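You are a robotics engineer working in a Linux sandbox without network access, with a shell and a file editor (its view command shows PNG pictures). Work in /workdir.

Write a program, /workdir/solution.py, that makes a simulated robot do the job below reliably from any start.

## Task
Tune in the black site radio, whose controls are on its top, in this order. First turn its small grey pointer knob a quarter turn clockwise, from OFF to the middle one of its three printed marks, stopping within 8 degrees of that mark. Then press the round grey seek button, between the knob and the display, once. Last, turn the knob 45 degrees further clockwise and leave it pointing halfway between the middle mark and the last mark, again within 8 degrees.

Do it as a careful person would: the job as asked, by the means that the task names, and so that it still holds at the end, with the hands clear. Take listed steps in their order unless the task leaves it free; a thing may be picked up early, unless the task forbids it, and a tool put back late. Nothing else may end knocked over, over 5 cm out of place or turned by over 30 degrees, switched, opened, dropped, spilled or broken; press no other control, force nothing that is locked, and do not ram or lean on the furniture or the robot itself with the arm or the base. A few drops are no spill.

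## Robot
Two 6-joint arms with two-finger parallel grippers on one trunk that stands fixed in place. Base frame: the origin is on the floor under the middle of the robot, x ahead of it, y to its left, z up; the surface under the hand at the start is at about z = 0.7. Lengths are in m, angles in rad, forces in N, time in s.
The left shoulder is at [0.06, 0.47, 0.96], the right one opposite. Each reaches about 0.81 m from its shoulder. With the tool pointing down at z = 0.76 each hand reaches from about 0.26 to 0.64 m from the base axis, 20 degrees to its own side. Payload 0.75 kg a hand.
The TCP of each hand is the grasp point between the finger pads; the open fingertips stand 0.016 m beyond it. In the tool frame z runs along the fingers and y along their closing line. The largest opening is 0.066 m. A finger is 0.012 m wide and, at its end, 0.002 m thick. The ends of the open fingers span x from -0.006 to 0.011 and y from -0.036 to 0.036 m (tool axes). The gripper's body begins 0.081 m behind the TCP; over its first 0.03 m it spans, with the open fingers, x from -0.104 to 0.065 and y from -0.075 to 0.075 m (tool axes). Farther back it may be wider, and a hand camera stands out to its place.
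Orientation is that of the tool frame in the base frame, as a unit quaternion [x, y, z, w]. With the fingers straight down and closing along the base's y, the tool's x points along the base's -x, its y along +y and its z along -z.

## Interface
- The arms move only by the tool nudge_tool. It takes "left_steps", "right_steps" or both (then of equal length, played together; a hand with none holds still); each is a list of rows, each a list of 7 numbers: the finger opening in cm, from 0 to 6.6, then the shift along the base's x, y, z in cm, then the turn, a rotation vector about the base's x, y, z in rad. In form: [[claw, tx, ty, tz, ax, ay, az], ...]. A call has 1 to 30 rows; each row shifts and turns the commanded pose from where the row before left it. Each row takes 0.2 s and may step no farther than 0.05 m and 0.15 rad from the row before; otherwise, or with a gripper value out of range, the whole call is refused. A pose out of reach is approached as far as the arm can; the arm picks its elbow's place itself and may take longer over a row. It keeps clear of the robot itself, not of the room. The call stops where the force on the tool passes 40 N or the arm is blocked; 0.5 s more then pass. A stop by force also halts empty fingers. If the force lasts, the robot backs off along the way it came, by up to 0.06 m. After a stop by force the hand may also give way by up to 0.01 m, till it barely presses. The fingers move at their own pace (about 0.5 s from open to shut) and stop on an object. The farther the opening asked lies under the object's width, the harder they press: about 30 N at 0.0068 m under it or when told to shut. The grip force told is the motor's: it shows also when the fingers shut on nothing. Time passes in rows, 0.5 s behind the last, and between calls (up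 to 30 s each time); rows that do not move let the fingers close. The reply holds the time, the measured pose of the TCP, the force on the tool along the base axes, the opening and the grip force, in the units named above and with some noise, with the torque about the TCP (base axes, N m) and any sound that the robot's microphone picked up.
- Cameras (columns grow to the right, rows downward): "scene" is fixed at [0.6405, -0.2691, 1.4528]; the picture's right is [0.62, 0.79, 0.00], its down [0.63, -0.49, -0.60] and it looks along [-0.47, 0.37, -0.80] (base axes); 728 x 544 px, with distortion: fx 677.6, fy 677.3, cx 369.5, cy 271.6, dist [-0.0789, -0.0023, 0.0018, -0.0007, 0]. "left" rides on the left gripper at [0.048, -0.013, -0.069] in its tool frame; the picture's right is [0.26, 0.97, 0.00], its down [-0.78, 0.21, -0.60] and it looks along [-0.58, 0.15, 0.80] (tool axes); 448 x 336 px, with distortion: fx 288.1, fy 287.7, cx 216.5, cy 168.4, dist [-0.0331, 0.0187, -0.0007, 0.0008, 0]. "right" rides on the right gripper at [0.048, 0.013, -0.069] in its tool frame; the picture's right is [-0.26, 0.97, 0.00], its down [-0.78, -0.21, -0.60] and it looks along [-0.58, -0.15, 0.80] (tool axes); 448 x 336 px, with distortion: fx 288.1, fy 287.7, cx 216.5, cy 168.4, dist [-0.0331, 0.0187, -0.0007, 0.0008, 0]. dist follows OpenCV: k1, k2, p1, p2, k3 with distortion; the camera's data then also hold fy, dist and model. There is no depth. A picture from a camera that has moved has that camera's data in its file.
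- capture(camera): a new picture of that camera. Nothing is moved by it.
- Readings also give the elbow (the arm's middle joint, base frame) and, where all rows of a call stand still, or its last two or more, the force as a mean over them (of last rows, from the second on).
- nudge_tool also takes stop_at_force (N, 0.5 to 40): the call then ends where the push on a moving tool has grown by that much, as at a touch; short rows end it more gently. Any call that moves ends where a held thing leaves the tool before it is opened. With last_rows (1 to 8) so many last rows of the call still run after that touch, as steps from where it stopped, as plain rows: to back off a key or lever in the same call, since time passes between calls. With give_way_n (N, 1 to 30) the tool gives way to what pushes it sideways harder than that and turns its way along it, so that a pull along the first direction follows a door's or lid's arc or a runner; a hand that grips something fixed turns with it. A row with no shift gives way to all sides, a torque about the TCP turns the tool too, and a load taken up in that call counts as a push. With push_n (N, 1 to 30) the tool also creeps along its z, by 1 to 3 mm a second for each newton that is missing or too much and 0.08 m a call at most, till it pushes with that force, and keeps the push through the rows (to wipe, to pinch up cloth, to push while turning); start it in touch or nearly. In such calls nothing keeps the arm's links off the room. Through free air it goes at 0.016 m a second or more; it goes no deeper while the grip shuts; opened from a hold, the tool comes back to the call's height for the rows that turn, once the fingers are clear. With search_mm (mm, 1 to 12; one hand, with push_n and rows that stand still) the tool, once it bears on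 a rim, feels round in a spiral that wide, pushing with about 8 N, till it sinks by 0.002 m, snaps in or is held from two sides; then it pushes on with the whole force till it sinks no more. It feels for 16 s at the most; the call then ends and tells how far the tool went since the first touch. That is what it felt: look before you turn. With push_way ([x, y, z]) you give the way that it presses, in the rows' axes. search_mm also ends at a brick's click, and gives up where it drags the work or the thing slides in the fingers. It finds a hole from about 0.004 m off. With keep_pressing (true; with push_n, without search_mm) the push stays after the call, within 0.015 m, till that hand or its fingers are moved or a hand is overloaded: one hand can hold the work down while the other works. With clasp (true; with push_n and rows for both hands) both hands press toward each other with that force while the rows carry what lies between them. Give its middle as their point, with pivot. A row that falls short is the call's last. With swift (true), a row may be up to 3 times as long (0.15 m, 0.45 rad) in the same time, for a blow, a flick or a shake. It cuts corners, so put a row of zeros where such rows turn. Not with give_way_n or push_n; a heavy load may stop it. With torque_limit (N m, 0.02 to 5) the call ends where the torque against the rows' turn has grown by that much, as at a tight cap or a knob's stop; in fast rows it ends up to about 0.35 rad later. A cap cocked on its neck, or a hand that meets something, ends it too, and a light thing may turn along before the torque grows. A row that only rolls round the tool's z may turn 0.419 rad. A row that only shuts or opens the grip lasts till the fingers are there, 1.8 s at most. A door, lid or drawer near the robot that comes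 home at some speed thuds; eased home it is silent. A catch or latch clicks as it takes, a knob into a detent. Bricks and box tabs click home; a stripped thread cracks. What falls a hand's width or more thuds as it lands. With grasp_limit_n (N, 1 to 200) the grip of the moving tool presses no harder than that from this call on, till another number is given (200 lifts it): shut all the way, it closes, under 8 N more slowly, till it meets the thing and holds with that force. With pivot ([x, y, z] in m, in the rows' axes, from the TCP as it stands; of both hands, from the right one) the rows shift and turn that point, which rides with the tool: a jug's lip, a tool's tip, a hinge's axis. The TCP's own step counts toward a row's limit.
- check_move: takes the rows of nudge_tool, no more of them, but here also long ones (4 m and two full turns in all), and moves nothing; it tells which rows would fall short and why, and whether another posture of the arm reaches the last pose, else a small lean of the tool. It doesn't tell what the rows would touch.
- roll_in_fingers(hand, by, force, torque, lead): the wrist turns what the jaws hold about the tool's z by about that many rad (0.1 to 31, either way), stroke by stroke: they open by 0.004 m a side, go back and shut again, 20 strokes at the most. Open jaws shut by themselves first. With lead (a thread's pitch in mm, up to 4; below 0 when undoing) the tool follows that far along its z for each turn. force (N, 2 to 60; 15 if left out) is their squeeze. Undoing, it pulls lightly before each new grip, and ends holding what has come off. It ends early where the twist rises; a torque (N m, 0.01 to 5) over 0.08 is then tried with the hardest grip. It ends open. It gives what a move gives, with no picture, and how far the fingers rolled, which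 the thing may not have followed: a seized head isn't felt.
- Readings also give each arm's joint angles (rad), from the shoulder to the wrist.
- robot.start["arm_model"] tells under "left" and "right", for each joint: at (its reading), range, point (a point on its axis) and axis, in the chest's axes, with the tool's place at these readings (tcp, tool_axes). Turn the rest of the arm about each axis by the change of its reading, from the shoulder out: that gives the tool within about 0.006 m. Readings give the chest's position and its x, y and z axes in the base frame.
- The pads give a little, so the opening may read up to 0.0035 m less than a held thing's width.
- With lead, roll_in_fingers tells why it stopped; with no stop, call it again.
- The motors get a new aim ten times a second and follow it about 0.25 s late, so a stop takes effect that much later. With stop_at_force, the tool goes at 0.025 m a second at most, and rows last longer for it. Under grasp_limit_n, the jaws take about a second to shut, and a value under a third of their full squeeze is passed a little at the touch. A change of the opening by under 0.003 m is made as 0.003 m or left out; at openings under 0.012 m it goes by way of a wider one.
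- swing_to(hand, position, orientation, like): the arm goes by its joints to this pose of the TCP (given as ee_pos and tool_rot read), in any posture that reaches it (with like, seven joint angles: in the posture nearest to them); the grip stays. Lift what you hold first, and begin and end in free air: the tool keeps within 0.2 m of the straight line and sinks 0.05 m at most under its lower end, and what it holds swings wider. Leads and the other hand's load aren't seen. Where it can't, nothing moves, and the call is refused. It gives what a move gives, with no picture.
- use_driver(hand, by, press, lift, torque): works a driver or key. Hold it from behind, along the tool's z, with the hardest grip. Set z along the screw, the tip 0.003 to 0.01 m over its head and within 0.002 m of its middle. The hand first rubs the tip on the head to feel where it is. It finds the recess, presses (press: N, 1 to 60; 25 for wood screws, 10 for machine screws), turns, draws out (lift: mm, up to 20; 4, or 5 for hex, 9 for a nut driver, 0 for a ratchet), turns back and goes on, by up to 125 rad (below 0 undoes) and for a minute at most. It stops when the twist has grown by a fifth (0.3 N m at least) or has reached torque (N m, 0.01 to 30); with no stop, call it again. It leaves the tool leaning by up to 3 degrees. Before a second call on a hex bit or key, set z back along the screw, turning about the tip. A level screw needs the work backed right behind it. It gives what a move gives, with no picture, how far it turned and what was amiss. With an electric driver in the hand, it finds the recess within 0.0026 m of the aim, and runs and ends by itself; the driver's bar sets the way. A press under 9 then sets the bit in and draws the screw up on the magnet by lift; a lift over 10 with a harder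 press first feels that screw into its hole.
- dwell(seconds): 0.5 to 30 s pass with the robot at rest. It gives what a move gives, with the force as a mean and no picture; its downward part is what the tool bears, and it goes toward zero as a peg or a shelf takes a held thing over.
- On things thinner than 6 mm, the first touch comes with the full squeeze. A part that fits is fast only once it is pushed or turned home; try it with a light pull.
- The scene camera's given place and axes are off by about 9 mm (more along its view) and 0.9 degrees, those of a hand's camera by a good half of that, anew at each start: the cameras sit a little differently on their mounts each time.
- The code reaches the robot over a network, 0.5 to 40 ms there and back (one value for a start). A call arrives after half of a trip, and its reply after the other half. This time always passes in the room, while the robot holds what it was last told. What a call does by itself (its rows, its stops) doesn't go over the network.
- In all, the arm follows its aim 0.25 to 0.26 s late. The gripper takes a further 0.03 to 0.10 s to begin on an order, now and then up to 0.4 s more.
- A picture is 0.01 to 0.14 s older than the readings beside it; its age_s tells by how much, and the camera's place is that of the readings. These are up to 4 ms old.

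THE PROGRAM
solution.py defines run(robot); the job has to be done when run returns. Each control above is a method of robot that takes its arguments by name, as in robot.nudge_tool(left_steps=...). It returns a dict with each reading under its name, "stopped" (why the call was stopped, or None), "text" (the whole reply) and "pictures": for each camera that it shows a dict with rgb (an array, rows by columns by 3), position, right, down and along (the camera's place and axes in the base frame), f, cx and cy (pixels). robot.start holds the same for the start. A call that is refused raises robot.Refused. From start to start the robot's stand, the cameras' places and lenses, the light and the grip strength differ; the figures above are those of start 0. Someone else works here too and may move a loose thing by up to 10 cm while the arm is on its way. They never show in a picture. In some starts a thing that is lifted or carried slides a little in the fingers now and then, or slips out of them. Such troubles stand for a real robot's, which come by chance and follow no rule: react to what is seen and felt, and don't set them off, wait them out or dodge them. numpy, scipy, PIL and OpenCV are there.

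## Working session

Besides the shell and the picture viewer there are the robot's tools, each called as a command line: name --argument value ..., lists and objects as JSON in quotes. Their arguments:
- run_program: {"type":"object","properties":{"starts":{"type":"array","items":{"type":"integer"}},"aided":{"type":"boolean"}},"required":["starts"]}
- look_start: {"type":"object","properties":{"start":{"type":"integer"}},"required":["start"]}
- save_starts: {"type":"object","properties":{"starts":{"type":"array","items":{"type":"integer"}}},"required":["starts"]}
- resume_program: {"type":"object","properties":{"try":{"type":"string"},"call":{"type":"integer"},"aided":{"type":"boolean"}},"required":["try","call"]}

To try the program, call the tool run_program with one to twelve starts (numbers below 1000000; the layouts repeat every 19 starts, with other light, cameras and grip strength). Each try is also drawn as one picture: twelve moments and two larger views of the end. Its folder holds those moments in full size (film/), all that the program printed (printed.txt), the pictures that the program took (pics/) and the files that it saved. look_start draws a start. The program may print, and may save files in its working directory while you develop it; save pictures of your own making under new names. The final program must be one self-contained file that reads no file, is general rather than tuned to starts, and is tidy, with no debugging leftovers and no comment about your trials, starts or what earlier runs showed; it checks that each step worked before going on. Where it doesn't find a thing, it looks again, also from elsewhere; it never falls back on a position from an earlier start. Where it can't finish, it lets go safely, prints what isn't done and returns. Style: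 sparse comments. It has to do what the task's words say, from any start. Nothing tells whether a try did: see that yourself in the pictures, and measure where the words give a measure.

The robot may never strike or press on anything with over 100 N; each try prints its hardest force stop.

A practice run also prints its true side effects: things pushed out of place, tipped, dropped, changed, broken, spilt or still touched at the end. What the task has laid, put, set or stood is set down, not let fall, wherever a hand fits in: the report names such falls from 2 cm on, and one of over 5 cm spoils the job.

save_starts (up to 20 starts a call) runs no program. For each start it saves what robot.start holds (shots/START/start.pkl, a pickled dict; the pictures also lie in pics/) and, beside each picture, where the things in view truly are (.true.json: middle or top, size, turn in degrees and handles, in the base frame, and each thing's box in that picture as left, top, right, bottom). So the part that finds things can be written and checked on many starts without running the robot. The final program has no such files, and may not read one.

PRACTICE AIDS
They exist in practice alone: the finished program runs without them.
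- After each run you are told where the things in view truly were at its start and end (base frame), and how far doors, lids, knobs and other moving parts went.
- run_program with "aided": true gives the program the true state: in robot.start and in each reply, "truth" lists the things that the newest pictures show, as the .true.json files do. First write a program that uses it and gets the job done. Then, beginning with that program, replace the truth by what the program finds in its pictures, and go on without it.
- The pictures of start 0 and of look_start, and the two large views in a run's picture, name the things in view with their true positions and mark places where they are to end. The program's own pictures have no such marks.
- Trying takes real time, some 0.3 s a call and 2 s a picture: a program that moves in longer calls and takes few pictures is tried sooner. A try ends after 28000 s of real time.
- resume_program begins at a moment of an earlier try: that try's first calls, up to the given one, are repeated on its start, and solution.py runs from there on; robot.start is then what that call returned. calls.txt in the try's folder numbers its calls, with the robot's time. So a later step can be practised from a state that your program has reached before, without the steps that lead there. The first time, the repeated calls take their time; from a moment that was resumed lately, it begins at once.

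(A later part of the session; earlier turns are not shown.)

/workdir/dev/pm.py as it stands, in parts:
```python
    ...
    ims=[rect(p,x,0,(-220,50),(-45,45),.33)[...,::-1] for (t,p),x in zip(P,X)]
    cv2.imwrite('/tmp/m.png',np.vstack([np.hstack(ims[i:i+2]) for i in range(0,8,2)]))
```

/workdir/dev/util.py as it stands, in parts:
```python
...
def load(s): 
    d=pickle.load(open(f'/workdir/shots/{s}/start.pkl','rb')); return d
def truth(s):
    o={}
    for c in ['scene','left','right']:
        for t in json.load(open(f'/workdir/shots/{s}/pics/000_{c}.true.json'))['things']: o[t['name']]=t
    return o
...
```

```bash
cd /workdir; cat > dev/core.py <<'E'
"""Tune the site radio: knob to LOW, one press of SEEK, knob on to halfway between LOW and LOUD.

The arms' readings are too rough for this, so all aiming is done in the hand cameras: the open
fingers tell where a camera sits on its hand, the print on the radio's top where the radio is.
Poses are 4 x 4 matrices; lengths are in m and angles in degrees unless a comment says otherwise.
"""
from collections import namedtuple

import cv2
import numpy as np
from scipy.optimize import least_squares, minimize
from scipy.spatial.transform import Rotation

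MM = 1e-3

# The panel's frame: origin under the knob, x to the right as the print reads, y toward OFF, z up.
PANEL_HEIGHT = 0.77
KNOB_GRIP = np.array([0, 0, 21]) * MM
BUTTON_TOP = np.array([-90, 0, 9]) * MM
DISPLAY_MIDDLE = np.array([-175, 0, 0]) * MM
MIDDLE_MARK, FINAL_ANGLE = 90, 135

STROKES = {
    "O": [[(.3, 0), (.7, 0), (1, .17), (1, .83), (.7, 1), (.3, 1), (0, .83), (0, .17), (.3, 0)]],
    "F": [[(0, 0), (0, 1), (1, 1)], [(0, .52), (.8, .52)]],
    "L": [[(0, 1), (0, 0), (1, 0)]],
    "W": [[(0, 1), (.24, 0), (.5, 1), (.76, 0), (1, 1)]],
    "U": [[(0, 1), (0, .17), (.3, 0), (.7, 0), (1, .17), (1, 1)]],
    "D": [[(0, 0), (0, 1), (.65, 1), (1, .83), (1, .17), (.65, 0), (0, 0)]],
    "S": [[(0, .15), (.5, 0), (1, .25), (0, .75), (.5, 1), (1, .85)]],
    "E": [[(1, 0), (0, 0), (0, 1), (1, 1)], [(0, .5), (.9, .5)]],
    "K": [[(0, 0), (0, 1)], [(1, 1), (.1, .5), (1, 0)]],
    "I": [[(0, 0), (0, 1)]],
}

# Per joint, shoulder to wrist: N m / rad, N m, and rad that the arm hangs below its aim.
STIFFNESS = np.array([200, 170, 170, 50, 80, 20])
FRICTION = np.array([0.5, 3.2, 1.5, 0.12, 0.38, 0.06])
SAG = np.array([0, 0.012, 0.008, 0, 0.003, 0])
EASY_REACH = 0.575
OPEN = 0.066
# In the tool's frame.
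PADS = np.array([0, 0, 9]) * MM
TIPS = np.array([3.4, 0, 16]) * MM


class Trouble(Exception):
    """A step did not work out."""


def pose(shift=(0, 0, 0), turn=(0, 0, 0)):
    matrix = np.eye(4)
    matrix[:3, :3] = Rotation.from_rotvec(turn, degrees=True).as_matrix()
    matrix[:3, 3] = shift
    return matrix


def spin(angle):
    return pose(turn=(0, 0, angle))


def carry(frame, points):
    return np.asarray(points) @ frame[:3, :3].T + frame[:3, 3]


def unit(vector):
    return vector / np.linalg.norm(vector, axis=-1, keepdims=True)


def step_between(a, b):
    """Shift and rotation vector (rad) from pose a to pose b."""
    return np.r_[b[:3, 3] - a[:3, 3], Rotation.from_matrix(b[:3, :3] @ a[:3, :3].T).as_rotvec()]


def grid(low, high, pixel, z):
    x, y = np.meshgrid(*(np.arange(a, b + pixel / 2, pixel) for a, b in zip(low, high)))
    return np.dstack([x, y, np.full_like(x, z)])


def standardised(values, floor=0.0):
    values = values - values.mean()
    return values / np.sqrt((values ** 2).sum() + values.size * floor ** 2)


class Print:
    """Light lettering on a level face, from its letters' sides and its foot and head, in mm."""

    def __init__(self, text, sides, foot, head, z=0.0, pen=0.4, margin=(1.2, 2.0)):
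        self.layout = text, sides, foot, head
        self.z, self.pen, self.margin = z * MM, pen * MM, np.array(margin) * MM
        lines = []
        for letter, left, right in zip(text, sides[::2], sides[1::2]):
            for stroke in STROKES[letter]:
                points = np.array(stroke) * (right - left, head - foot) + (left, foot)
                lines += zip(points, points[1:])
        self.lines = np.array(lines) * MM
        self.low = self.lines.min(axis=(0, 1)) - self.margin
        self.high = self.lines.max(axis=(0, 1)) + self.margin
        self.middle = np.r_[(self.low + self.high) / 2, self.z]

    def letters(self):
        text, sides, foot, head = self.layout
        return [Print(c, sides[2 * i:2 * i + 2], foot, head) for i, c in enumerate(text)]

    def draw(self, pixel, blur):
        points = grid(self.low, self.high, pixel, self.z)
        start, along = self.lines[:, 0], self.lines[:, 1] - self.lines[:, 0]
        offset = points[:, :, None, :2] - start
        share = np.clip((offset * along).sum(-1) / (along ** 2).sum(-1), 0, 1)
        gap = np.linalg.norm(offset - share[..., None] * along, axis=-1).min(-1)
        ink = np.exp(-0.5 * (gap / np.hypot(self.pen, blur)) ** 2)
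        return points, standardised(ink).astype(np.float32)


MARKS = [
    Print("OFF", (-6.0, -2.2, -0.3, 2.2, 3.9, 6.3), 24.4, 31.9),
    Print("LOW", (20.5, 22.9, 24.9, 28.6, 30.4, 36.7), -3.8, 3.7),
    Print("LOUD", (-9.0, -6.7, -4.8, -1.2, 0.5, 4.1, 6.2, 9.5), -31.6, -24.3),
]
SEEK = Print("SEEK", (-96.1, -93.5, -92.7, -90.6, -89.5, -87.4, -86.0, -83.9), -1.3, 1.3,
             z=9, pen=0.2, margin=(1.8, 2.0))
POINTER = Print("I", (0, 0), 4.4, 13.6, z=28, pen=0.9, margin=(3.0, 2.0))
DISPLAY_OFF = Print("OFF", (-210, -188, -178, -164, -155, -140), -11.5, 11.5, pen=2.4, margin=(7, 5))
LETTERS = [letter for mark in MARKS for letter in mark.letters()]


class View:
    """A picture with its camera."""

    def __init__(self, picture):
        self.picture = picture
        axes = np.array([picture[k] for k in ("right", "down", "along")]).T
        self.camera = pose(picture["position"], Rotation.from_matrix(axes).as_rotvec(degrees=True))
        self.grey = np.log(picture["rgb"].astype(np.float32).mean(axis=2) + 30)

    def pixels(self, seen):
        """Pixels of points given in the camera's axes; those far outside its view get (-99, -99)."""
        p = self.picture
        k1, k2, p1, p2, k3 = p.get("dist", np.zeros(5))
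        depth = np.maximum(seen[..., 2], 1e-4)
        x, y = seen[..., 0] / depth, seen[..., 1] / depth
        r2 = x * x + y * y
        gain = 1 + r2 * (k1 + r2 * (k2 + r2 * k3))
        u = p["cx"] + p["f"] * (x * gain + 2 * p1 * x * y + p2 * (r2 + 2 * x * x))
        v = p["cy"] + p.get("fy", p["f"]) * (y * gain + 2 * p2 * x * y + p1 * (r2 + 2 * y * y))
        return np.where((r2 < 2)[..., None], np.stack([u, v], -1), -99)

    def project(self, frame, points):
        return self.pixels(carry(np.linalg.inv(self.camera) @ frame, points))

    def shows(self, frame, points):
        pixels = self.project(frame, points)
        return bool(np.all((pixels > 0) & (pixels < np.array(self.grey.shape[::-1]) - 1)))

    def sample(self, frame, points):
        return lookup(self.grey, self.project(frame, points))

    def footprint(self, frame, point):
        """The size of a pixel at a point."""
        return np.linalg.norm(carry(frame, point) - self.camera[:3, 3]) / self.picture["f"]


def lookup(image, pixels):
    return cv2.remap(image, pixels.astype(np.float32), None, cv2.INTER_LINEAR,
                     borderMode=cv2.BORDER_REPLICATE)


# ---------------------------------------------------------------- finding the radio in a picture

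Match = namedtuple("Match", "score frame turn spots")
Sight = namedtuple("Sight", "panel angle")


def search(view, guess, prints, span, turns, pixel, slack=0.0):
    """The best match of the prints within span of a guess; each may be off its place by slack."""
    pad, give = round(span / pixel), round(slack / pixel)
    patterns = []
    for item in prints:
        points, ink = item.draw(pixel, 0.8 * max(pixel, view.footprint(guess, item.middle)))
        low, high = points[0, 0, :2] - pad * pixel, points[-1, -1, :2] + pad * pixel
        patterns.append((grid(low, high, pixel, item.z), ink))
    best = None
    for turn in turns:
        frame = guess @ spin(turn)
        maps = [likeness(view.sample(frame, points), ink) for points, ink in patterns]
        total = sum(cv2.dilate(np.maximum(m, 0) ** 2, np.ones((2 * give + 1,) * 2)) for m in maps)
        if best is None or total.max() > best[0]:
            best = total.max(), turn, frame, maps, np.unravel_index(total.argmax(), total.shape)
    score, turn, frame, maps, (row, column) = best
    spots = {}
    for item, scores in zip(prints, maps):
        top, left = max(row - give, 0), max(column - give, 0)
        _, peak, _, (x, y) = cv2.minMaxLoc(scores[top:row + give + 1, left:column + give + 1])
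        if peak > 0.55:
            shift = np.array([left + x - pad, top + y - pad, 0]) * pixel
            spots[item] = view.project(frame, item.middle + shift)
    return Match(score, frame @ pose(np.array([column - pad, row - pad, 0]) * pixel), turn, spots)


def likeness(image, ink):
    """Normalised correlation, damped where the image has little contrast."""
    rows, columns = np.array(image.shape) - ink.shape + 1
    mean, square = (cv2.blur(m, ink.shape[::-1], anchor=(0, 0))[:rows, :columns]
                    for m in (image, image * image))
    spread = np.sqrt(ink.size * (square - mean * mean + 0.05 ** 2))
    return cv2.matchTemplate(image, ink, cv2.TM_CCORR) / spread


def find_display(view):
    """Score and rough pose of the panel, from the OFF on its display, anywhere in reach."""
    middle = pose((0.5, 0, PANEL_HEIGHT))
    word = pose(-DISPLAY_MIDDLE)
    matches = [(search(view, middle @ spin(turn) @ word, [DISPLAY_OFF], 0.5, [0], 2 * MM))
               for turn in range(0, 360, 8)]
    match = max(matches, key=lambda m: m.score)
    return np.sqrt(match.score), match.frame


def sight_panel(view, guess, span):
    """The panel's pose as this view shows it and the pointer's angle, or None."""
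    far = span > 20 * MM
    match = search(view, guess, MARKS + [SEEK], span, range(-15, 16, 3) if far else [0],
                   pixel=(0.7 if far else 0.4) * MM, slack=3 * MM)
    if len(match.spots) < (3 if far else 1):
        return None
    centre = match.frame if far else guess
    doubt = np.array([15, 15, 15, 4, 4, 4] if far else [4, 4, 4, 1.5, 1.5, 2])

    def placed(x):
        return centre @ pose(x[:3] * MM, x[3:6])

    def spot_errors(x):
        errors = [view.project(placed(x), item.middle) - spot for item, spot in match.spots.items()]
        return np.r_[np.ravel(errors), x / doubt]

    def polish(x, prints, blur):
        drawn = []
        for item in prints:
            points, ink = item.draw(0.35 * MM, max(blur, 0.8 * view.footprint(placed(x), item.middle)))
            drawn.append((item, points, ink))

        def errors(x, parts):
            frame = placed(x)
            turned = frame @ spin(-x[6])
            return [standardised(view.sample(turned if item is POINTER else frame, points), 0.02) - ink
                    for item, points, ink in parts]

        clear = [part for part, error in zip(drawn, errors(x, drawn))
                 if (error ** 2).sum() < 0.8 and view.shows(placed(x), part[0].middle)]
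        fit = least_squares(
            lambda x: np.concatenate([e.ravel() / 0.12 for e in errors(x + 10 - 10, clear)] + [x[:6] / doubt]),
            x, jac=lambda x: slopes(lambda x: np.concatenate([e.ravel() / 0.12 for e in errors(x, clear)] + [x[:6] / doubt]), x), max_nfev=12)
        return fit.x, [part[0] for part in clear]

    x = np.r_[least_squares(spot_errors, np.zeros(6), loss="soft_l1").x, 0]
    x, clear = polish(x, LETTERS + [SEEK], 0.7 * MM)
    pointer = search(view, placed(x), [POINTER], 2.5 * MM, range(-210, 31, 4), 0.4 * MM)
    if not pointer.spots:
        return Sight(placed(x), None) if clear else None
    x[6] = -pointer.turn
    x, clear = polish(x, LETTERS + [SEEK, POINTER], 0.9 * MM)
    x, clear = polish(x, LETTERS + [SEEK, POINTER], 0.5 * MM)
    DEBUG.update(clear=clear, x=x, match=match, pointer=pointer)
    if not clear:
        return None
    readable = POINTER in clear and len(clear) >= 5
    return Sight(placed(x), x[6] if readable else None)


def slopes(function, x, step=0.1):
    return np.array([function(x + d) - function(x - d) for d in step * np.eye(len(x))]).T / (2 * step)


DEBUG = {}
E
cat > dev/t1.py <<'E'
import sys,time; sys.path.insert(0,'dev')
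from util import load,truth,pickle
from core import *
np.set_printoptions(linewidth=200,suppress=True,precision=2)
for s in range(19):
    d=load(s);k=np.array(truth(s)['radio volume knob']['pivot']);o=''
    for c,p in d['pictures'].items():
        t=time.time();sc,f=find_display(View(p))
        o+=f"{c} {sc:.2f} {((f[:3,3]-k)*1000)[:2].round()} {np.degrees(np.arctan2(f[1,1],f[0,1])):.0f} ({time.time()-t:.1f}s) | "
    print(s,o)
E
OMP_NUM_THREADS=1 python3 dev/t1.py
```

```text
0 scene 0.78 [-3.  7.] 2 (0.9s) | right 0.71 [ -9. -11.] 2 (0.9s) | left 0.89 [11. -6.] 2 (0.9s) | 
1 scene 0.76 [  8. -13.] 2 (1.0s) | right 0.48 [376. -84.] 82 (1.0s) | left 0.84 [-1. -7.] 2 (1.1s) | 
2 scene 0.52 [-114.  281.] 98 (1.1s) | right 0.48 [ 240. -430.] 154 (1.0s) | left 0.81 [-29. -10.] -6 (1.0s) | 
3 scene 0.71 [-11.  13.] 2 (1.0s) | right 0.50 [ 173. -323.] 138 (1.1s) | left 0.84 [-19.  10.] -6 (0.9s) | 
4 scene 0.69 [-15.  12.] 2 (1.0s) | right 0.50 [ 67. 206.] -134 (1.0s) | left 0.87 [ 30. -12.] 2 (1.0s) | 
5 scene 0.71 [19.  8.] 2 (1.0s) | right 0.51 [ 7. 30.] -70 (0.9s) | left 0.89 [17.  4.] 2 (0.9s) | 
6 scene 0.80 [13. -6.] 2 (0.9s) | right 0.49 [ 300. -123.] 162 (0.9s) | left 0.80 [ 9. -2.] 2 (0.9s) | 
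7 scene 0.86 [-7.  1.] 2 (0.9s) | right 0.48 [-315.   77.] -102 (0.9s) | left 0.80 [-20. -14.] 2 (0.9s) | 
8 scene 0.81 [ 16. -10.] 2 (0.9s) | right 0.51 [-2. 31.] -70 (0.9s) | left 0.68 [19. 10.] 2 (0.9s) | 
9 scene 0.72 [-21. -14.] -6 (1.0s) | right 0.50 [ 12. 139.] -78 (0.9s) | left 0.89 [13.  8.] 2 (0.9s) | 
10 scene 0.85 [33.  6.] 2 (0.9s) | right 0.49 [100. 127.] -118 (0.9s) | left 0.84 [5. 7.] 2 (0.9s) | 
11 scene 0.70 [ 16. -12.] 2 (0.9s) | right 0.48 [ 322. -289.] 162 (0.9s) | left 0.85 [-42.   3.] -6 (0.9s) | 
12 scene 0.75 [-27.  -6.] -6 (1.0s) | right 0.49 [ 293. -232.] 170 (0.9s) | left 0.84 [-3.  7.] 2 (0.9s) | 
13 scene 0.83 [-9. 11.] 2 (1.0s) | right 0.54 [-20.  23.] -78 (1.0s) | left 0.90 [ 10. -21.] 2 (1.0s) | 
14 scene 0.79 [ 3. -1.] 2 (0.9s) | right 0.50 [ 363. -291.] 114 (0.8s) | left 0.81 [-10.  -5.] 2 (0.9s) | 
15 scene 0.70 [5. 7.] 2 (0.9s) | right 0.54 [ -3. 208.] -126 (0.9s) | left 0.87 [-23.  -9.] -6 (0.8s) | 
16 scene 0.82 [ -4. -11.] 2 (0.9s) | right 0.49 [ 281. -183.] 162 (0.8s) | left 0.79 [-21. -25.] -6 (0.9s) | 
17 scene 0.77 [ 22. -14.] 2 (0.9s) | right 0.49 [31. 73.] -78 (0.9s) | left 0.85 [-5. -5.] -6 (0.9s) | 
18 scene 0.79 [ -4. -13.] 2 (0.9s) | right 0.49 [ 385. -251.] 154 (0.9s) | left 0.87 [26. -8.] 2 (0.9s) | 
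```

```bash
cd /workdir; cat > dev/draw.py <<'E'
import cv2,numpy as np
import core
def overlay(view,sight,text='',scale=1):
    im=(255*(view.picture['rgb'][...,::-1]/255.)**.8).astype(np.uint8).copy()
    im=cv2.resize(im,None,fx=scale,fy=scale,interpolation=cv2.INTER_CUBIC)
    if sight:
        for it in core.MARKS+[core.SEEK,core.POINTER]:
            if it is core.POINTER and sight.angle is None: continue
            f=sight.panel@core.spin(-sight.angle) if it is core.POINTER else sight.panel
            for l in it.lines:
                uv=(view.project(f,np.c_[l,[it.z]*2])+.5)*scale-.5
                if (uv>-90).all(): cv2.line(im,tuple((uv[0]*16).astype(int)),tuple((uv[1]*16).astype(int)),(0,0,255),1,cv2.LINE_AA,4)
    cv2.putText(im,text,(2,im.shape[0]-6),0,.45,(0,255,255),1)
    return im
def sheet(ims,cols,out='/tmp/m.png'):
    ims=list(ims)+[ims[0]*0]*(-len(ims)%cols)
    cv2.imwrite(out,np.vstack([np.hstack(ims[i:i+cols]) for i in range(0,len(ims),cols)]))
E
cat > dev/t2.py <<'E'
import sys,time; sys.path.insert(0,'dev')
import pickle
from core import *
from draw import *
np.set_printoptions(linewidth=200,suppress=True,precision=2)
L=pickle.load(open('runs/003_start2/log.pkl','rb'))
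P=[(t,list(r['pictures'].values())[0]) for t,r,rows in L if rows is None]
G=pose((.5,-.04,.77),(0,0,-90));ims=[]
for t,p in P:
    v=View(p);t0=time.time();DEBUG.clear();s=sight_panel(v,G,.06)
    print(t,round(time.time()-t0,2),s and ((step_between(G,s.panel)*[1e3,1e3,1e3,57.3,57.3,57.3]),s.angle),''.join(c.layout[0] for c in DEBUG.get('clear',[])),DEBUG and DEBUG['pointer'].score)
    ims.append(overlay(v,s,t))
sheet(ims[1:13],4)
E
OMP_NUM_THREADS=1 python3 dev/t2.py
```

```text
a 0.1 None  {}
b 0.07 None  {}
d 0.3 (array([22.33,  5.64, -0.57, -0.33, -3.22,  4.73]), np.float64(-0.5913863037920956)) LOWLOUDSEEKI 0.83466804
e 0.32 (array([16.81,  4.08, -1.45, -0.62, -3.35,  4.95]), np.float64(-0.46966998899819684)) OFFLOWLOUDSEEKI 0.7728393
f 0.3 (array([13.03,  5.08,  0.65, -1.25, -3.5 ,  5.33]), np.float64(0.520110349525508)) OFFLOWUDI 0.686891
g 0.38 (array([13.39,  5.2 ,  0.65, -0.9 , -3.35,  5.27]), np.float64(0.18055566784723484)) OFFLOWOUDSEEKI 0.6909279
g2 0.29 (array([13.4 ,  5.21,  0.39, -0.76, -3.49,  5.27]), np.float64(-0.5646049250920672)) OFFLOWLSEEKI 0.6874662
h 0.28 (array([13.37,  5.14,  0.37, -0.66, -3.9 ,  5.22]), np.float64(-0.8623770079577064)) OFFLOWSEEKI 0.6770732
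j 0.33 (array([12.93, -3.6 ,  0.21, -1.63, -3.4 ,  4.71]), np.float64(1.189530999715222)) OFFLLOUDSEEKI 0.7862934
k 0.24 (array([ 5.89, -7.86, -1.  , -2.27, -3.01,  4.73]), np.float64(2.317710762398596)) OFFLOSEEKI 0.8640058
m 0.37 (array([ 4.8 , -9.04, -0.66, -2.31, -3.32,  5.18]), np.float64(2.5774176623306886)) OFFLOLOUDSEEKI 0.8700805
o 0.36 (array([-11.53, -15.47, -12.22,  -0.06,  -0.06,  -4.24]), np.float64(0.3710994065448455)) OFFWLOUDSEEKI 0.83081436
p 0.34 (array([  4.85,  -7.89, -11.75,   0.31,  -0.96,  -3.47]), np.float64(0.7613893311699756)) OFFLOUDSEEKI 0.8355339
q 0.07 None  {}
r 0.07 None  {}
```

```bash
cd /workdir; python3 - <<'E'
s=open('dev/core.py').read()
s=s.replace('''TIPS = np.array([3.4, 0, 16]) * MM
''','''TIPS = np.array([3.4, 0, 16]) * MM
# A finger's outline as its camera sees it, with y counted outward from the pad.
FINGER_EDGES = np.array([[(8.3, 3.3, 15), (16.0, 16.4, -20)],
                         [(6.7, 0.1, 16), (0.0, 0.1, 16)],
                         [(-1.7, 0.2, 15), (-13.5, 3.2, -20)]]) * MM
''')
s=s.replace('''DEBUG = {}
''','''DEBUG = {}


# ---------------------------------------------------------------- the arms

def fit_mount(views, mount):
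    """The camera's true pose on its hand, from the outline of the open fingers, and the fit's score."""
    edges = np.concatenate([(FINGER_EDGES + (0, OPEN / 2, 0)) * (1, side, 1) for side in (1, -1)])
    outlines = [np.linspace(a, b, round(np.linalg.norm(b - a) / (2 * MM)) + 3) for a, b in edges]
    lens = views[0]
    normals = [unit(np.diff(lens.pixels(carry(np.linalg.inv(mount), e)), axis=0))[0, ::-1] * (1, -1)
               for e in edges]

    def edge_maps(blur):
        maps = np.zeros((len(edges),) + lens.grey.shape, np.float32)
        for view in views:
            image = np.log(cv2.GaussianBlur(view.picture["rgb"].astype(np.float32), (0, 0), blur) + 8)
            dv, du = np.gradient(image, axis=(0, 1))
            for total, (a, b) in zip(maps, normals):
                total += np.tanh(np.linalg.norm(a * du + b * dv, axis=2) * blur / 0.1) / len(views)
        return maps

    def scores(maps, shifts, turn=(0, 0, 0)):
        axes = (pose(turn=turn) @ mount)[:3, :3]
        places = mount[:3, 3] + shifts[:, None] * MM
        return np.mean([lookup(m, lens.pixels((points - places) @ axes)).mean(axis=1)
                        for m, points in zip(maps, outlines)], axis=0)

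    steps = np.arange(-15, 15.1, 1.0)
    shifts = np.stack(np.meshgrid(steps, steps, steps), -1).reshape(-1, 3)
    rough = shifts[np.argsort(-scores(edge_maps(2.0), shifts))[:40:5]]
    sharp = edge_maps(1.0)

    def cost(x):
        return 0.01 * (x[3:] ** 2).sum() / 0.4 ** 2 - scores(sharp, x[None, :3], x[3:])[0]

    corners = np.vstack([np.zeros(6), np.diag([0.7, 0.7, 0.7, 0.2, 0.2, 0.2])])
    fits = [minimize(cost, np.zeros(6), method="Nelder-Mead",
                     options={"initial_simplex": np.r_[shift, 0, 0, 0] + corners, "maxfev": 300})
            for shift in rough]
    best = min(fits, key=lambda fit: fit.fun)
    true = pose(turn=best.x[3:]) @ mount
    true[:3, 3] = mount[:3, 3] + best.x[:3] * MM
    DEBUG.update(mount=best.x)
    return true, -best.fun


class Arm:
    """One arm, moved along lines in joint space so that each joint's friction can be allowed for."""

    JOINTS = [0, 1, 3, 4, 5, 6]

    def __init__(self, robot, side):
        self.robot, self.side, self.reading = robot, side, robot.start
        model = robot.start["arm_model"][side]
        chest = np.eye(4)
        chest[:3, :3] = np.array(robot.start["chest axes"]).T
        chest[:3, 3] = robot.start["chest position"]
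        self.home, self.limits, points, axes = (np.array(model[k])[self.JOINTS]
                                                for k in ("at", "range", "point", "axis"))
        self.points, self.axes = carry(chest, points), unit(axes @ chest[:3, :3].T)
        tool_turn = Rotation.from_matrix(np.array(model["tool_axes"]).T).as_rotvec(degrees=True)
        self.home_tool = chest @ pose(model["tcp"], tool_turn)
        self.shoulder = self.points[1]
        self.hand_length = np.linalg.norm(self.home_tool[:3, 3] - self.points[4])
        self.roll_sign = np.sign(self.axes[5] @ self.home_tool[:3, 2])
        self.opening = OPEN
        first = View(robot.start["pictures"][side])
        self.open_views = [first]
        self.given_mount = np.linalg.inv(self.home_tool) @ first.camera
        self.mount = None

    def read(self, name):
        return np.array(self.reading[f"{self.side}_{name}"])

    @property
    def joints(self):
        return self.read("joint angles")[self.JOINTS]

    @property
    def tool(self):
        return self.forward(self.joints)[0]

    def forward(self, joints):
        """The tool's pose, and each joint's point and axis."""
        moved, points, axes = np.eye(4), [], []
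        for point, axis, angle in zip(self.points, self.axes, np.degrees(joints - self.home)):
            points.append(carry(moved, point))
            axes.append(moved[:3, :3] @ axis)
            moved = moved @ pose(point, axis * angle) @ pose(-point)
        return moved @ self.home_tool, np.array(points), np.array(axes)

    def solve(self, goal):
        def miss(five):
            tool = self.forward(np.r_[five, 0])[0]
            return np.r_[tool[:3, 3] - goal[:3, 3], 0.2 * (tool[:3, 2] - goal[:3, 2])]

        fit = least_squares(miss, self.joints[:5])
        rest = np.linalg.inv(self.forward(np.r_[fit.x, 0])[0]) @ goal
        joints = np.r_[fit.x, self.roll_sign * np.arctan2(rest[1, 0], rest[0, 0])]
        if np.abs(fit.fun).max() > MM or np.any(np.diff(np.c_[self.limits[:, 0], joints, self.limits[:, 1]]) < 0):
            raise Trouble(f"the {self.side} arm cannot reach {goal[:3, 3].round(2)}")
        return joints

    def leaning(self, frame, tool_point):
        """The tool's pose with tool_point at the frame's origin and its fingers down the frame's z,
        the camera on the side of the frame's y, and leaning as much as its reach demands."""
        outward = unit((frame[:3, 3] - self.shoulder) * (1, 1, 0))
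        upright = frame @ pose(turn=180 * unit(np.array([1, 1, 0])))
        for lean in np.arange(0, 35, 0.25):
            goal = pose(turn=lean * np.cross(outward, (0, 0, 1))) @ upright
            goal[:3, 3] = frame[:3, 3] - goal[:3, :3] @ tool_point
            if np.linalg.norm(carry(goal, (0, 0, -self.hand_length)) - self.shoulder) < EASY_REACH:
                return goal
        raise Trouble(f"{frame[:3, 3].round(2)} is too far for the {self.side} arm")

    def give(self):
        """How far each joint is held off its aim by friction and load, in rad."""
        _, points, axes = self.forward(self.joints)
        torques = (np.cross(points[4] - points, self.read("force")) + self.read("torque")) * axes
        return torques.sum(axis=1) / STIFFNESS

    def send(self, steps, **options):
        rows = [[float(v) for v in (100 * self.opening, *(100 * s[:3]), *s[3:])] for s in steps]
        for first in range(0, len(rows), 30):
            self.reading = self.robot.nudge_tool(**{f"{self.side}_steps": rows[first:first + 30]}, **options)
            if self.reading["stopped"]:
                raise Trouble(f"the {self.side} arm was stopped: {self.reading['stopped']}")

    def move_joints(self, goal, stride=20 * MM):
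        """The first row takes up each joint's friction in the way it has to go; the rest ease it there."""
        start, travel = self.joints - SAG, goal - self.joints
        lead = np.tanh(travel / 0.002) * FRICTION / STIFFNESS
        whole = step_between(self.tool, self.forward(goal)[0])
        count = 2 + int(max(np.linalg.norm(whole[:3]) / stride, np.abs(travel).max() / 0.08))
        shares = np.sin(np.linspace(0, np.pi / 2, count + 1)) ** 2
        aims = [start - self.give()] + [start + lead + share * travel for share in shares]
        poses = [self.forward(aim)[0] for aim in aims]
        self.send([step_between(a, b) for a, b in zip(poses, poses[1:])] + [np.zeros(6)] * 3)

    def move(self, frame, tool_point=TIPS, stride=20 * MM):
        self.move_joints(self.solve(self.leaning(frame, tool_point)), stride)

    def roll(self, angle):
        """Turn about the fingers' direction: clockwise as seen from behind the hand."""
        self.move_joints(self.joints + np.r_[np.zeros(5), self.roll_sign * np.radians(angle)])

    def set_fingers(self, opening, **options):
        self.opening = opening
        self.send([np.zeros(6)] * 4, **options)

    def snap(self):
        view = View(self.robot.capture(camera=self.side)["pictures"][self.side])
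        if self.mount is None and self.opening == OPEN:
            self.open_views.append(view)
        return view

    def calibrated(self, view):
        if self.mount is None:
            self.mount, score = fit_mount(self.open_views, self.given_mount)
            print(self.side, "mount", DEBUG["mount"].round(2), round(score, 2))
        view.camera = view.camera @ np.linalg.inv(self.given_mount) @ self.mount
        return view
''')
open('dev/core.py','w').write(s)
E
cat > dev/harness.py <<'E'


import pickle as _pickle
_run = run


class _Spy:
    def __init__(self, robot):
        self._r, self.start, self.Refused = robot, robot.start, robot.Refused
        self.log = [("start", {}, robot.start)]

    def __getattr__(self, name):
        def call(**kw):
            r = getattr(self._r, name)(**kw)
            self.log.append((name, kw, r))
            extra = [l for l in r["text"].split("\n") if not l.startswith(("left", "right", "chest", "time", "taken"))]
            if extra:
                print("   >>", len(self.log) - 1, extra)
            return r
        return call


_move_joints = Arm.move_joints
_MOVES = []


def _logged(self, goal, *a, **k):
    q0, g0 = self.joints, self.give()
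    try:
        _move_joints(self, goal, *a, **k)
    finally:
        e = step_between(self.forward(goal)[0], self.tool)
        _MOVES.append((self.side, q0, g0 * STIFFNESS, goal, self.joints, self.give() * STIFFNESS))
        print(f"   {self.side[0]} t={self.reading['time']} err", (e[:3] * 1e3).round(1), np.degrees(e[3:]).round(1), "F", self.read("force"))


Arm.move_joints = _logged


def run(robot):
    np.set_printoptions(suppress=True, linewidth=200)
    spy = _Spy(robot)
    try:
        _run(spy)
    finally:
        _pickle.dump((spy.log, _MOVES), open("log.pkl", "wb"))
E
cat > dev/job0.py <<'E'


def run(robot):
    R, L = Arm(robot, "right"), Arm(robot, "left")
    score, panel = max((find_display(View(p)) for p in robot.start["pictures"].values()), key=lambda f: f[0])
    S = {"panel": panel}

    def at(point, angle):
        return S["panel"] @ pose(np.array(point) * MM) @ spin(-angle)

    def look(arm, span=12 * MM):
        v = arm.calibrated(arm.snap())
        s = sight_panel(v, S["panel"], span)
        if s is None:
            print("no sight")
            return
        print("sight", (step_between(S["panel"], s.panel)[:3] * 1e3).round(1), s.angle and round(s.angle, 1), "".join(c.layout[0] for c in DEBUG["clear"]),
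              "pads", (carry(np.linalg.inv(s.panel) @ arm.tool, PADS) * 1e3).round(1), "tips", (carry(np.linalg.inv(s.panel) @ arm.tool, TIPS) * 1e3).round(1))
        S["panel"] = s.panel
        return s.angle

    L.move(pose((0.32, 0.27, 0.95), (0, 0, 90)))
    L.snap()
    R.move(pose((0.33, -0.22, 0.92), (0, 0, 90)))
    R.snap()
    R.move(pose((0.33, -0.22, 0.92), (0, 0, 180)))
    R.snap()
    R.move(at((60, -30, 90), 90))
    look(R, 0.1)
    R.move(at((0, 0, 65), 0), PADS)
    look(R, 0.04)
    for i in range(3):
        R.move(at((0, 0, 21), 0), PADS, 8 * MM)
        a = look(R)
    R.set_fingers(0, grasp_limit_n=15)
    print("width", R.read("width"), R.read("finger_force"), R.read("force"))
    a = look(R)
    R.roll(45)
    look(R)
    R.roll(44)
    look(R)
    R.set_fingers(OPEN)
    look(R)
    R.move(at((0, 0, 65), 90), PADS)
    look(R)
    R.move(at((60, -30, 90), 90))
    look(R, 0.04)
    RP = S["panel"]
    R.move(pose((0.33, -0.25, 0.92), (0, 0, 180)))
    L.move(pose((0.33, 0.27, 0.92), (0, 0, 0)))
    L.snap()
    L.move(at((-215, -30, 90), 270))
    look(L, 0.06)
    L.move(at((-90, 0, 60), 270))
    look(L, 0.04)
    for i in range(2):
        L.move(at((-90, 0, 25), 270), stride=8 * MM)
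        look(L)
    L.set_fingers(0)
    look(L)
    for z in (9, 4, -2, -10):
        L.move(at((-90, 0, z), 270), stride=4 * MM)
        L.calibrated(L.snap())
        print("tips", (carry(np.linalg.inv(S["panel"]) @ L.tool, TIPS) * 1e3).round(1), [t.get("now") for t in L.reading.get("truth", [])])
    L.move(at((-90, 0, 60), 270))
    L.set_fingers(OPEN)
    L.move(at((-215, -30, 90), 270))
    look(L, 0.04)
    L.move(pose((0.33, 0.27, 0.92), (0, 0, 0)))
    S["panel"] = RP
    R.move(at((60, -30, 90), 90))
    look(R, 0.04)
    R.move(at((0, 0, 65), 90), PADS)
    look(R, 0.04)
    for i in range(2):
        R.move(at((0, 0, 21), 90), PADS, 8 * MM)
        a = look(R)
    R.set_fingers(0, grasp_limit_n=15)
    R.roll(135 - (a or 90))
    look(R)
    R.set_fingers(OPEN)
    look(R)
    R.move(at((0, 0, 55), 135), PADS)
    look(R)
    R.move(at((60, -30, 90), 90))
    look(R, 0.04)
E
cat dev/core.py dev/job0.py dev/harness.py > solution.py
cat > dev/t3.py <<'E'
import sys,time; sys.path.insert(0,'dev')
from util import load,truth,pickle
from core import *
np.set_printoptions(linewidth=200,suppress=True,precision=2)
G,X=pickle.load(open('dev/fing.pkl','rb'))
class Rb: pass
for s in range(19):
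    r=Rb();r.start=load(s)
    for i,h in enumerate(('right','left')):
        a=Arm(r,h);t=time.time();m,sc=fit_mount(a.open_views,a.given_mount)
        print(s,h[0],DEBUG['mount'],f'{sc:.2f}',(DEBUG['mount']-X[2*s+i])[:3],f'{time.time()-t:.1f}',end=' | ' if i==0 else '\n')
print(a.solve(a.leaning(pose((0.32,0.27,0.95),(0,0,90)),TIPS)),a.solve(a.leaning(pose((0.32,0.27,0.95),(0,0,0)),TIPS)))
E
OMP_NUM_THREADS=1 python3 dev/t3.py
```

```text
0 r [-6.08  4.08  4.65 -0.26 -0.01  0.23] 0.83 [-0.93  0.91 -0.64] 0.8 | 0 l [ 0.22  3.21  0.03  0.03  0.02 -0.15] 0.87 [-0.08  0.01 -0.36] 0.8
1 r [-1.62  4.49  2.08 -0.16  0.01  0.28] 0.84 [-0.6   1.3   0.08] 0.8 | 1 l [-2.24  1.15 -7.09  0.09  0.07 -0.11] 0.88 [-0.52 -0.38  0.63] 0.8
2 r [-9.3   0.99  0.02 -0.09 -0.04  0.19] 0.82 [-0.95  0.28 -1.09] 0.8 | 2 l [  6.11  -6.03 -12.4    0.04  -0.    -0.08] 0.89 [-0.27 -0.69 -0.18] 0.8
3 r [ 3.68 -2.54 -3.83 -0.18  0.1   0.27] 0.79 [ 0.56 -1.34 -0.24] 0.8 | 3 l [-0.89 -1.91 -0.34 -0.03 -0.03  0.07] 0.76 [-1.    0.23 -0.37] 0.8
4 r [-3.9   1.38 -5.47  0.1  -0.04 -0.18] 0.86 [-0.3  -0.43 -0.79] 0.8 | 4 l [ 6.32  1.17 -3.05  0.03 -0.06 -0.14] 0.87 [ 0.46  1.1  -0.81] 0.8
5 r [-1.72 -1.67 -3.07  0.03  0.03  0.04] 0.92 [-0.14  0.25  0.07] 0.8 | 5 l [-1.93  3.29  4.08  0.19 -0.06 -0.18] 0.81 [-0.08  0.34 -0.34] 0.8
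6 r [-0.01 -6.21  1.58 -0.02  0.01  0.05] 0.91 [-0.3  -0.08 -0.34] 0.8 | 6 l [ 1.33 -0.19 -0.92 -0.01  0.09  0.1 ] 0.92 [-0.31 -0.46 -0.05] 0.8
7 r [-2.05  1.15  8.04 -0.13 -0.    0.27] 0.84 [-0.29  0.96  0.18] 0.8 | 7 l [ 2.76  6.2  -0.71 -0.05  0.02 -0.  ] 0.90 [-0.26  0.19  0.06] 0.9
8 r [ 7.33 -2.79 -2.99 -0.11  0.05 -0.  ] 0.87 [ 0.64 -0.09 -0.21] 0.8 | 8 l [-3.74  0.16  3.33  0.09  0.21 -0.11] 0.94 [-0.31 -0.05 -0.79] 0.7
9 r [ 3.34 -6.44  3.09  0.04  0.07 -0.03] 0.88 [ 0.07 -0.31  0.13] 0.8 | 9 l [ 0.17 -3.86  0.08 -0.07  0.01  0.04] 0.83 [-0.32 -0.74  0.63] 0.8
10 r [ 3.43 -1.62  1.94 -0.07  0.12 -0.07] 0.92 [ 0.28 -0.16 -0.15] 0.8 | 10 l [ 3.01 -3.57 -9.1  -0.17  0.    0.22] 0.87 [ 0.67  0.3  -0.73] 0.8
11 r [ -2.1    6.04 -15.7    0.15  -0.03  -0.01] 0.75 [0.11 4.72 0.44] 0.7 | 11 l [-3.01 -1.06  1.12  0.12 -0.   -0.21] 0.90 [-0.18  0.13  0.05] 0.7
12 r [ 1.12 -0.72 -2.91 -0.1   0.01  0.25] 0.81 [0.38 0.25 0.08] 0.8 | 12 l [ 2.91  1.1  -7.79 -0.22  0.06  0.11] 0.93 [0.72 0.   0.39] 0.8
13 r [ 7.05  0.63 -9.25  0.04 -0.02  0.01] 0.92 [-0.35 -0.07 -0.09] 0.8 | 13 l [-3.1   8.34 -1.96 -0.07  0.05 -0.  ] 0.86 [-0.25  0.17 -0.15] 0.8
14 r [ 1.52 -3.12  4.68  0.1   0.05 -0.07] 0.85 [-0.45  0.23 -0.22] 0.7 | 14 l [ 2.89 -2.75  1.09  0.06  0.08 -0.08] 0.85 [ 0.74  0.55 -0.63] 0.8
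15 r [-7.44  1.26  5.79  0.02  0.01 -0.22] 0.86 [-0.49  0.19 -0.15] 0.8 | 15 l [-4.56  3.53  3.58  0.09  0.09 -0.23] 0.90 [-0.31 -0.45 -0.12] 0.8
16 r [-3.6  -2.13 -3.49  0.08 -0.04 -0.04] 0.84 [0.14 0.17 0.09] 0.7 | 16 l [-0.68  5.82  3.04 -0.04  0.06  0.08] 0.78 [-0.1   0.39 -0.27] 0.8
17 r [ 0.39  3.29 -1.28  0.13 -0.01 -0.13] 0.85 [-0.35 -0.29 -0.68] 0.7 | 17 l [ 1.75  4.03 -4.27  0.02  0.22  0.07] 0.92 [ 0.13  0.19 -0.01] 0.8
18 r [ 2.05 -3.42  4.87 -0.13  0.09  0.23] 0.89 [ 0.01 -0.42 -0.01] 0.8 | 18 l [-2.73 -1.86 -0.75 -0.17  0.02  0.2 ] 0.87 [-0.11 -0.09  0.19] 0.7
[ 0.65 -0.04  1.94  0.    1.24  0.65] [ 0.66 -0.04  1.94  0.    1.24 -0.91]
```

run_program --starts '[2]' --aided true

```text
start 2: the program crashed; ended at 85 s after 50 calls; force stops 0; side effects: speaker seek is still touched; picture: runs/004_start2/film.png
truly, at the start (base frame, m): radio volume knob middle [0.5, -0.04, 0.782], turned to 0.0 degrees (shut 0.0, open 180.0); radio seek button middle [0.5, 0.05, 0.775], slid to -0.0 (shut 0.0, open 0.004); site radio middle [0.5, 0.05, 0.759], turned -90.0 degrees
truly, at the end (base frame, m): radio volume knob middle [0.499, -0.041, 0.782], turned to 90.1 degrees (shut 0.0, open 180.0); radio seek button middle [0.5, 0.049, 0.771], slid to 0.004 (shut 0.0, open 0.004); site radio middle [0.5, 0.049, 0.759], turned -90.0 degrees
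truly, parts that move: radio volume knob turns from 0 (shut) to 180 (open) degrees: 0 at the start, 0 to 90.2 on the way, 90.1 at the end; radio seek button slides from 0 (shut) to 4 (open) mm: -0 at the start, -0 to 4 on the way, 4 at the end
] 90.5 OFFLOUDSEEKI pads [-87.4 -10.6  59.6] tips [-90.1  -9.9  52.3]
   l t=71.8 err [-2.4  1.7 -6. ] [ 0.6  1.  -0.4] F [-18.   15.7   3. ]
sight [0.2 0.4 0. ] 90.6 OFFLOUDSEEKI pads [-88.7  -3.7  26.3] tips [-91.4  -2.9  19. ]
   l t=73.8 err [-0.2  1.  -5.3] [ 0.5 -0.1 -0. ] F [ 6.5 -5.6 -6.5]
sight [-0.   0.2  0.1] 90.5 OFFLOUDSEEKI pads [-88.3  -1.2  26.7] tips [-91.   -0.3  19.4]
no sight
   l t=78.2 err [-0.6  0.8 -1.4] [-0.1 -0.  -0.1] F [-12.5  12.2   4.5]
tips [-90.7  -0.7   7.6] [90.2, 0.0006, None]
   >> 44 ['heard: click']
   l t=79.9 err [0.1 0.  2.6] [-0.2 -0.2 -0.2] F [-12.2  11.4   4.6]
tips [-90.    0.1   6.6] [90.1, 0.0029, None]
   l t=82.1 err [ 3.  -2.1  6.8] [-0.3 -0.4  0.4] F [-22.3  21.9   9.2]
tips [-88.1   3.2   4.7] [90.1, 0.004, None]
   l t=84.5 err [ 4.7 -3.4 15. ] [-1.1 -1.4  0.3] F [ 11.2 -11.3  15.5]
tips [-86.8   5.3   5. ] [90.1, 0.004, None]
   l t=84.5 err [  5.5  -3.4 -55. ] [-0.1 -0.3  0.3] F [ 11.2 -11.3  15.5]
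Traceback (most recent call last):
  File "solution.py", line 570, in run
    _run(spy)
    ~~~~^^^^^
  File "solution.py", line 505, in run
    L.move(at((-90, 0, 60), 270))
    ~~~~~~^^^^^^^^^^^^^^^^^^^^^^^
  File "solution.py", line 419, in move
    self.move_joints(self.solve(self.leaning(frame, tool_point)), stride)
    ~~~~~~~~~~~~~~~~^^^^^^^^^^^^^^^^^^^^^^^^^^^^^^^^^^^^^^^^^^^^^^^^^^^^^
  File "solution.py", line 556, in _logged
    _move_joints(self, goal, *a, **k)
    ~~~~~~~~~~~~^^^^^^^^^^^^^^^^^^^^^
  File "solution.py", line 416, in move_joints
    self.send([step_between(a, b) for a, b in zip(poses, poses[1:])] + [np.zeros(6)] * 3)
    ~~~~~~~~~^^^^^^^^^^^^^^^^^^^^^^^^^^^^^^^^^^^^^^^^^^^^^^^^^^^^^^^^^^^^^^^^^^^^^^^^^^^^
  File "solution.py", line 403, in send
    self.reading = self.robot.nudge_tool(**{f"{self.side}_steps": rows[first:first + 30]}, **options)
                   ~~~~~~~~~~~~~~~~~~~~~^^^^^^^^^^^^^^^^^^^^^^^^^^^^^^^^^^^^^^^^^^^^^^^^^^^^^^^^^^^^^
  File "solution.py", line 540, in call
    r = getattr(self._r, name)(**kw)
Refused: row 1 steps farther than a row can; nothing moved
```

```bash
cd /workdir; d=$(ls -d runs/* | tail -1); echo $d; cut -c1-220 $d/printed.txt | head -60
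```

```text
runs/004_start2
   l t=6.1 err [-0.6  0.5  2.3] [-0.1 -0.1  0.1] F [11.1 -8.7  2.9]
   r t=9.3 err [ 0.4 -2.2 -0.3] [-0.2  0.4  0.1] F [12.2 11.1 -0.6]
   r t=14.9 err [ 1.4  0.3 -0.1] [ 0.3 -0.3 -0. ] F [ 7.2  6.7 -0.5]
   r t=18.2 err [-0.6  0.1 -3.4] [-0.1  0.3  0.3] F [-15.1 -15.5  -1.4]
right mount [-9.02  0.91  0.15 -0.1  -0.11  0.12] 0.83
sight [28.3 18.3  0.8] 3.1 FFLOWLOUDSEEKI pads [ 67.3 -66.4  94.6] tips [ 70.4 -67.5  87.6]
   r t=25.6 err [-1.2 -0.7 -5.9] [-0.2 -0.2 -0. ] F [-12.6 -14.5   2. ]
sight [ 5.6 -2.8 -0.7] -0.4 OLOWLOUDSEEKI pads [-3.3 -7.3 60.1] tips [-4.1 -2.7 53.8]
   r t=28.5 err [-0.1 -0.8 -3.4] [-0.   0.   0.4] F [-14.8 -15.1   3.9]
sight [-3.2 -0.4 -0.5] 1.4 OFFLOWUDI pads [ 1.   3.  17.8] tips [ 0.   7.4 11.5]
   r t=30.5 err [ 2.1 -1.9  1.6] [-0.2 -0.  -0.2] F [ -8.7 -10.4  -2.7]
sight [0.1 0.3 0.2] None OFFLOWUD pads [ 2.9  1.5 22.1] tips [ 2.1  6.  15.8]
   r t=32.5 err [-0.7  0.4 -1.1] [-0.1  0.1 -0.3] F [11.1 11.7  0.3]
sight [0.2 0.4 0.2] None OFFLOUD pads [ 0.1 -1.1 19.7] tips [-0.8  3.4 13.4]
width 0.0122 13.0 [-11.3 -13.2   0.2]
sight [-0.2  0.1  0.3] None OFFWUSEEK pads [ 0.5 -2.3 18. ] tips [-0.2  2.3 11.8]
   r t=41.0 err [-0.3 -0.3 -0.4] [-0.4 -0.4 -0.4] F [ 5.1  4.7 -0.1]
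sight [-0.2 -0.4  0.1] 48.6 OFFLOWI pads [ 0.1 -2.  17.6] tips [ 1.9  1.5 10.9]
   >> 21 ['heard: click']
   r t=44.7 err [-0.8 -1.   0.5] [-0.3  0.4 -0.3] F [-13.  -11.9  -0.2]
sight [-1.7 -1.2  0. ] None FFLOUDSEEK pads [ 0.6 -1.  18. ] tips [ 3.2  0.1 10.8]
sight [ 0.4  0.1 -0.2] 91.4 OFFLOLOUDSEEKI pads [-0.2 -0.4 18.5] tips [ 2.4  0.7 11.2]
   r t=49.0 err [ 1.4 -2.3 -4.3] [-0.9  0.4 -0.3] F [ 1.1  0.5 -7.6]
sight [ 2.4 -1.8  0.9] 92.3 OFFLOUDSEEKI pads [ 0.6 -1.7 59.8] tips [ 3.2 -0.6 52.6]
   r t=51.6 err [-1.6 -1.5 -3.9] [-0.2  0.7  0.2] F [19.5 20.2 -2.3]
sight [-2.7  1.7 -2.1] 90.8 OFFLOWLOUDSEEKI pads [ 58.7 -29.8  95.7] tips [ 62.2 -29.9  88.7]
   r t=56.1 err [0.5 1.2 6.8] [ 0.2 -0.5 -0.3] F [11.2 10.2 -1.2]
   l t=61.6 err [ 0.6  1.5 -3.4] [0.2 0.5 0.2] F [-2.8  0.9  3.2]
   l t=65.0 err [-0.6 -0.6 -5.9] [ 0.1  0.3 -0.1] F [-12.6  11.2   1. ]
left mount [  6.27  -5.85 -12.69   0.05  -0.02   0.01] 0.84
sight [-14.1  -6.1   1.3] 90.8 OFFLOUDSEEKI pads [-212.7  -53.7   82.5] tips [-216.   -53.9   75.4]
   l t=69.3 err [-1.8  3.4 -7.9] [1.  0.6 0.3] F [-11.1  12.    1.6]
sight [ 7.7  3.2 -0.5] 90.5 OFFLOUDSEEKI pads [-87.4 -10.6  59.6] tips [-90.1  -9.9  52.3]
   l t=71.8 err [-2.4  1.7 -6. ] [ 0.6  1.  -0.4] F [-18.   15.7   3. ]
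sight [0.2 0.4 0. ] 90.6 OFFLOUDSEEKI pads [-88.7  -3.7  26.3] tips [-91.4  -2.9  19. ]
   l t=73.8 err [-0.2  1.  -5.3] [ 0.5 -0.1 -0. ] F [ 6.5 -5.6 -6.5]
sight [-0.   0.2  0.1] 90.5 OFFLOUDSEEKI pads [-88.3  -1.2  26.7] tips [-91.   -0.3  19.4]
no sight
   l t=78.2 err [-0.6  0.8 -1.4] [-0.1 -0.  -0.1] F [-12.5  12.2   4.5]
tips [-90.7  -0.7   7.6] [90.2, 0.0006, None]
   >> 44 ['heard: click']
   l t=79.9 err [0.1 0.  2.6] [-0.2 -0.2 -0.2] F [-12.2  11.4   4.6]
tips [-90.    0.1   6.6] [90.1, 0.0029, None]
   l t=82.1 err [ 3.  -2.1  6.8] [-0.3 -0.4  0.4] F [-22.3  21.9   9.2]
tips [-88.1   3.2   4.7] [90.1, 0.004, None]
   l t=84.5 err [ 4.7 -3.4 15. ] [-1.1 -1.4  0.3] F [ 11.2 -11.3  15.5]
tips [-86.8   5.3   5. ] [90.1, 0.004, None]
   l t=84.5 err [  5.5  -3.4 -55. ] [-0.1 -0.3  0.3] F [ 11.2 -11.3  15.5]
Traceback (most recent call last):
  File "solution.py", line 570, in run
    _run(spy)
    ~~~~^^^^^
  File "solution.py", line 505, in run
    L.move(at((-90, 0, 60), 270))
    ~~~~~~^^^^^^^^^^^^^^^^^^^^^^^
  File "solution.py", line 419, in move
```

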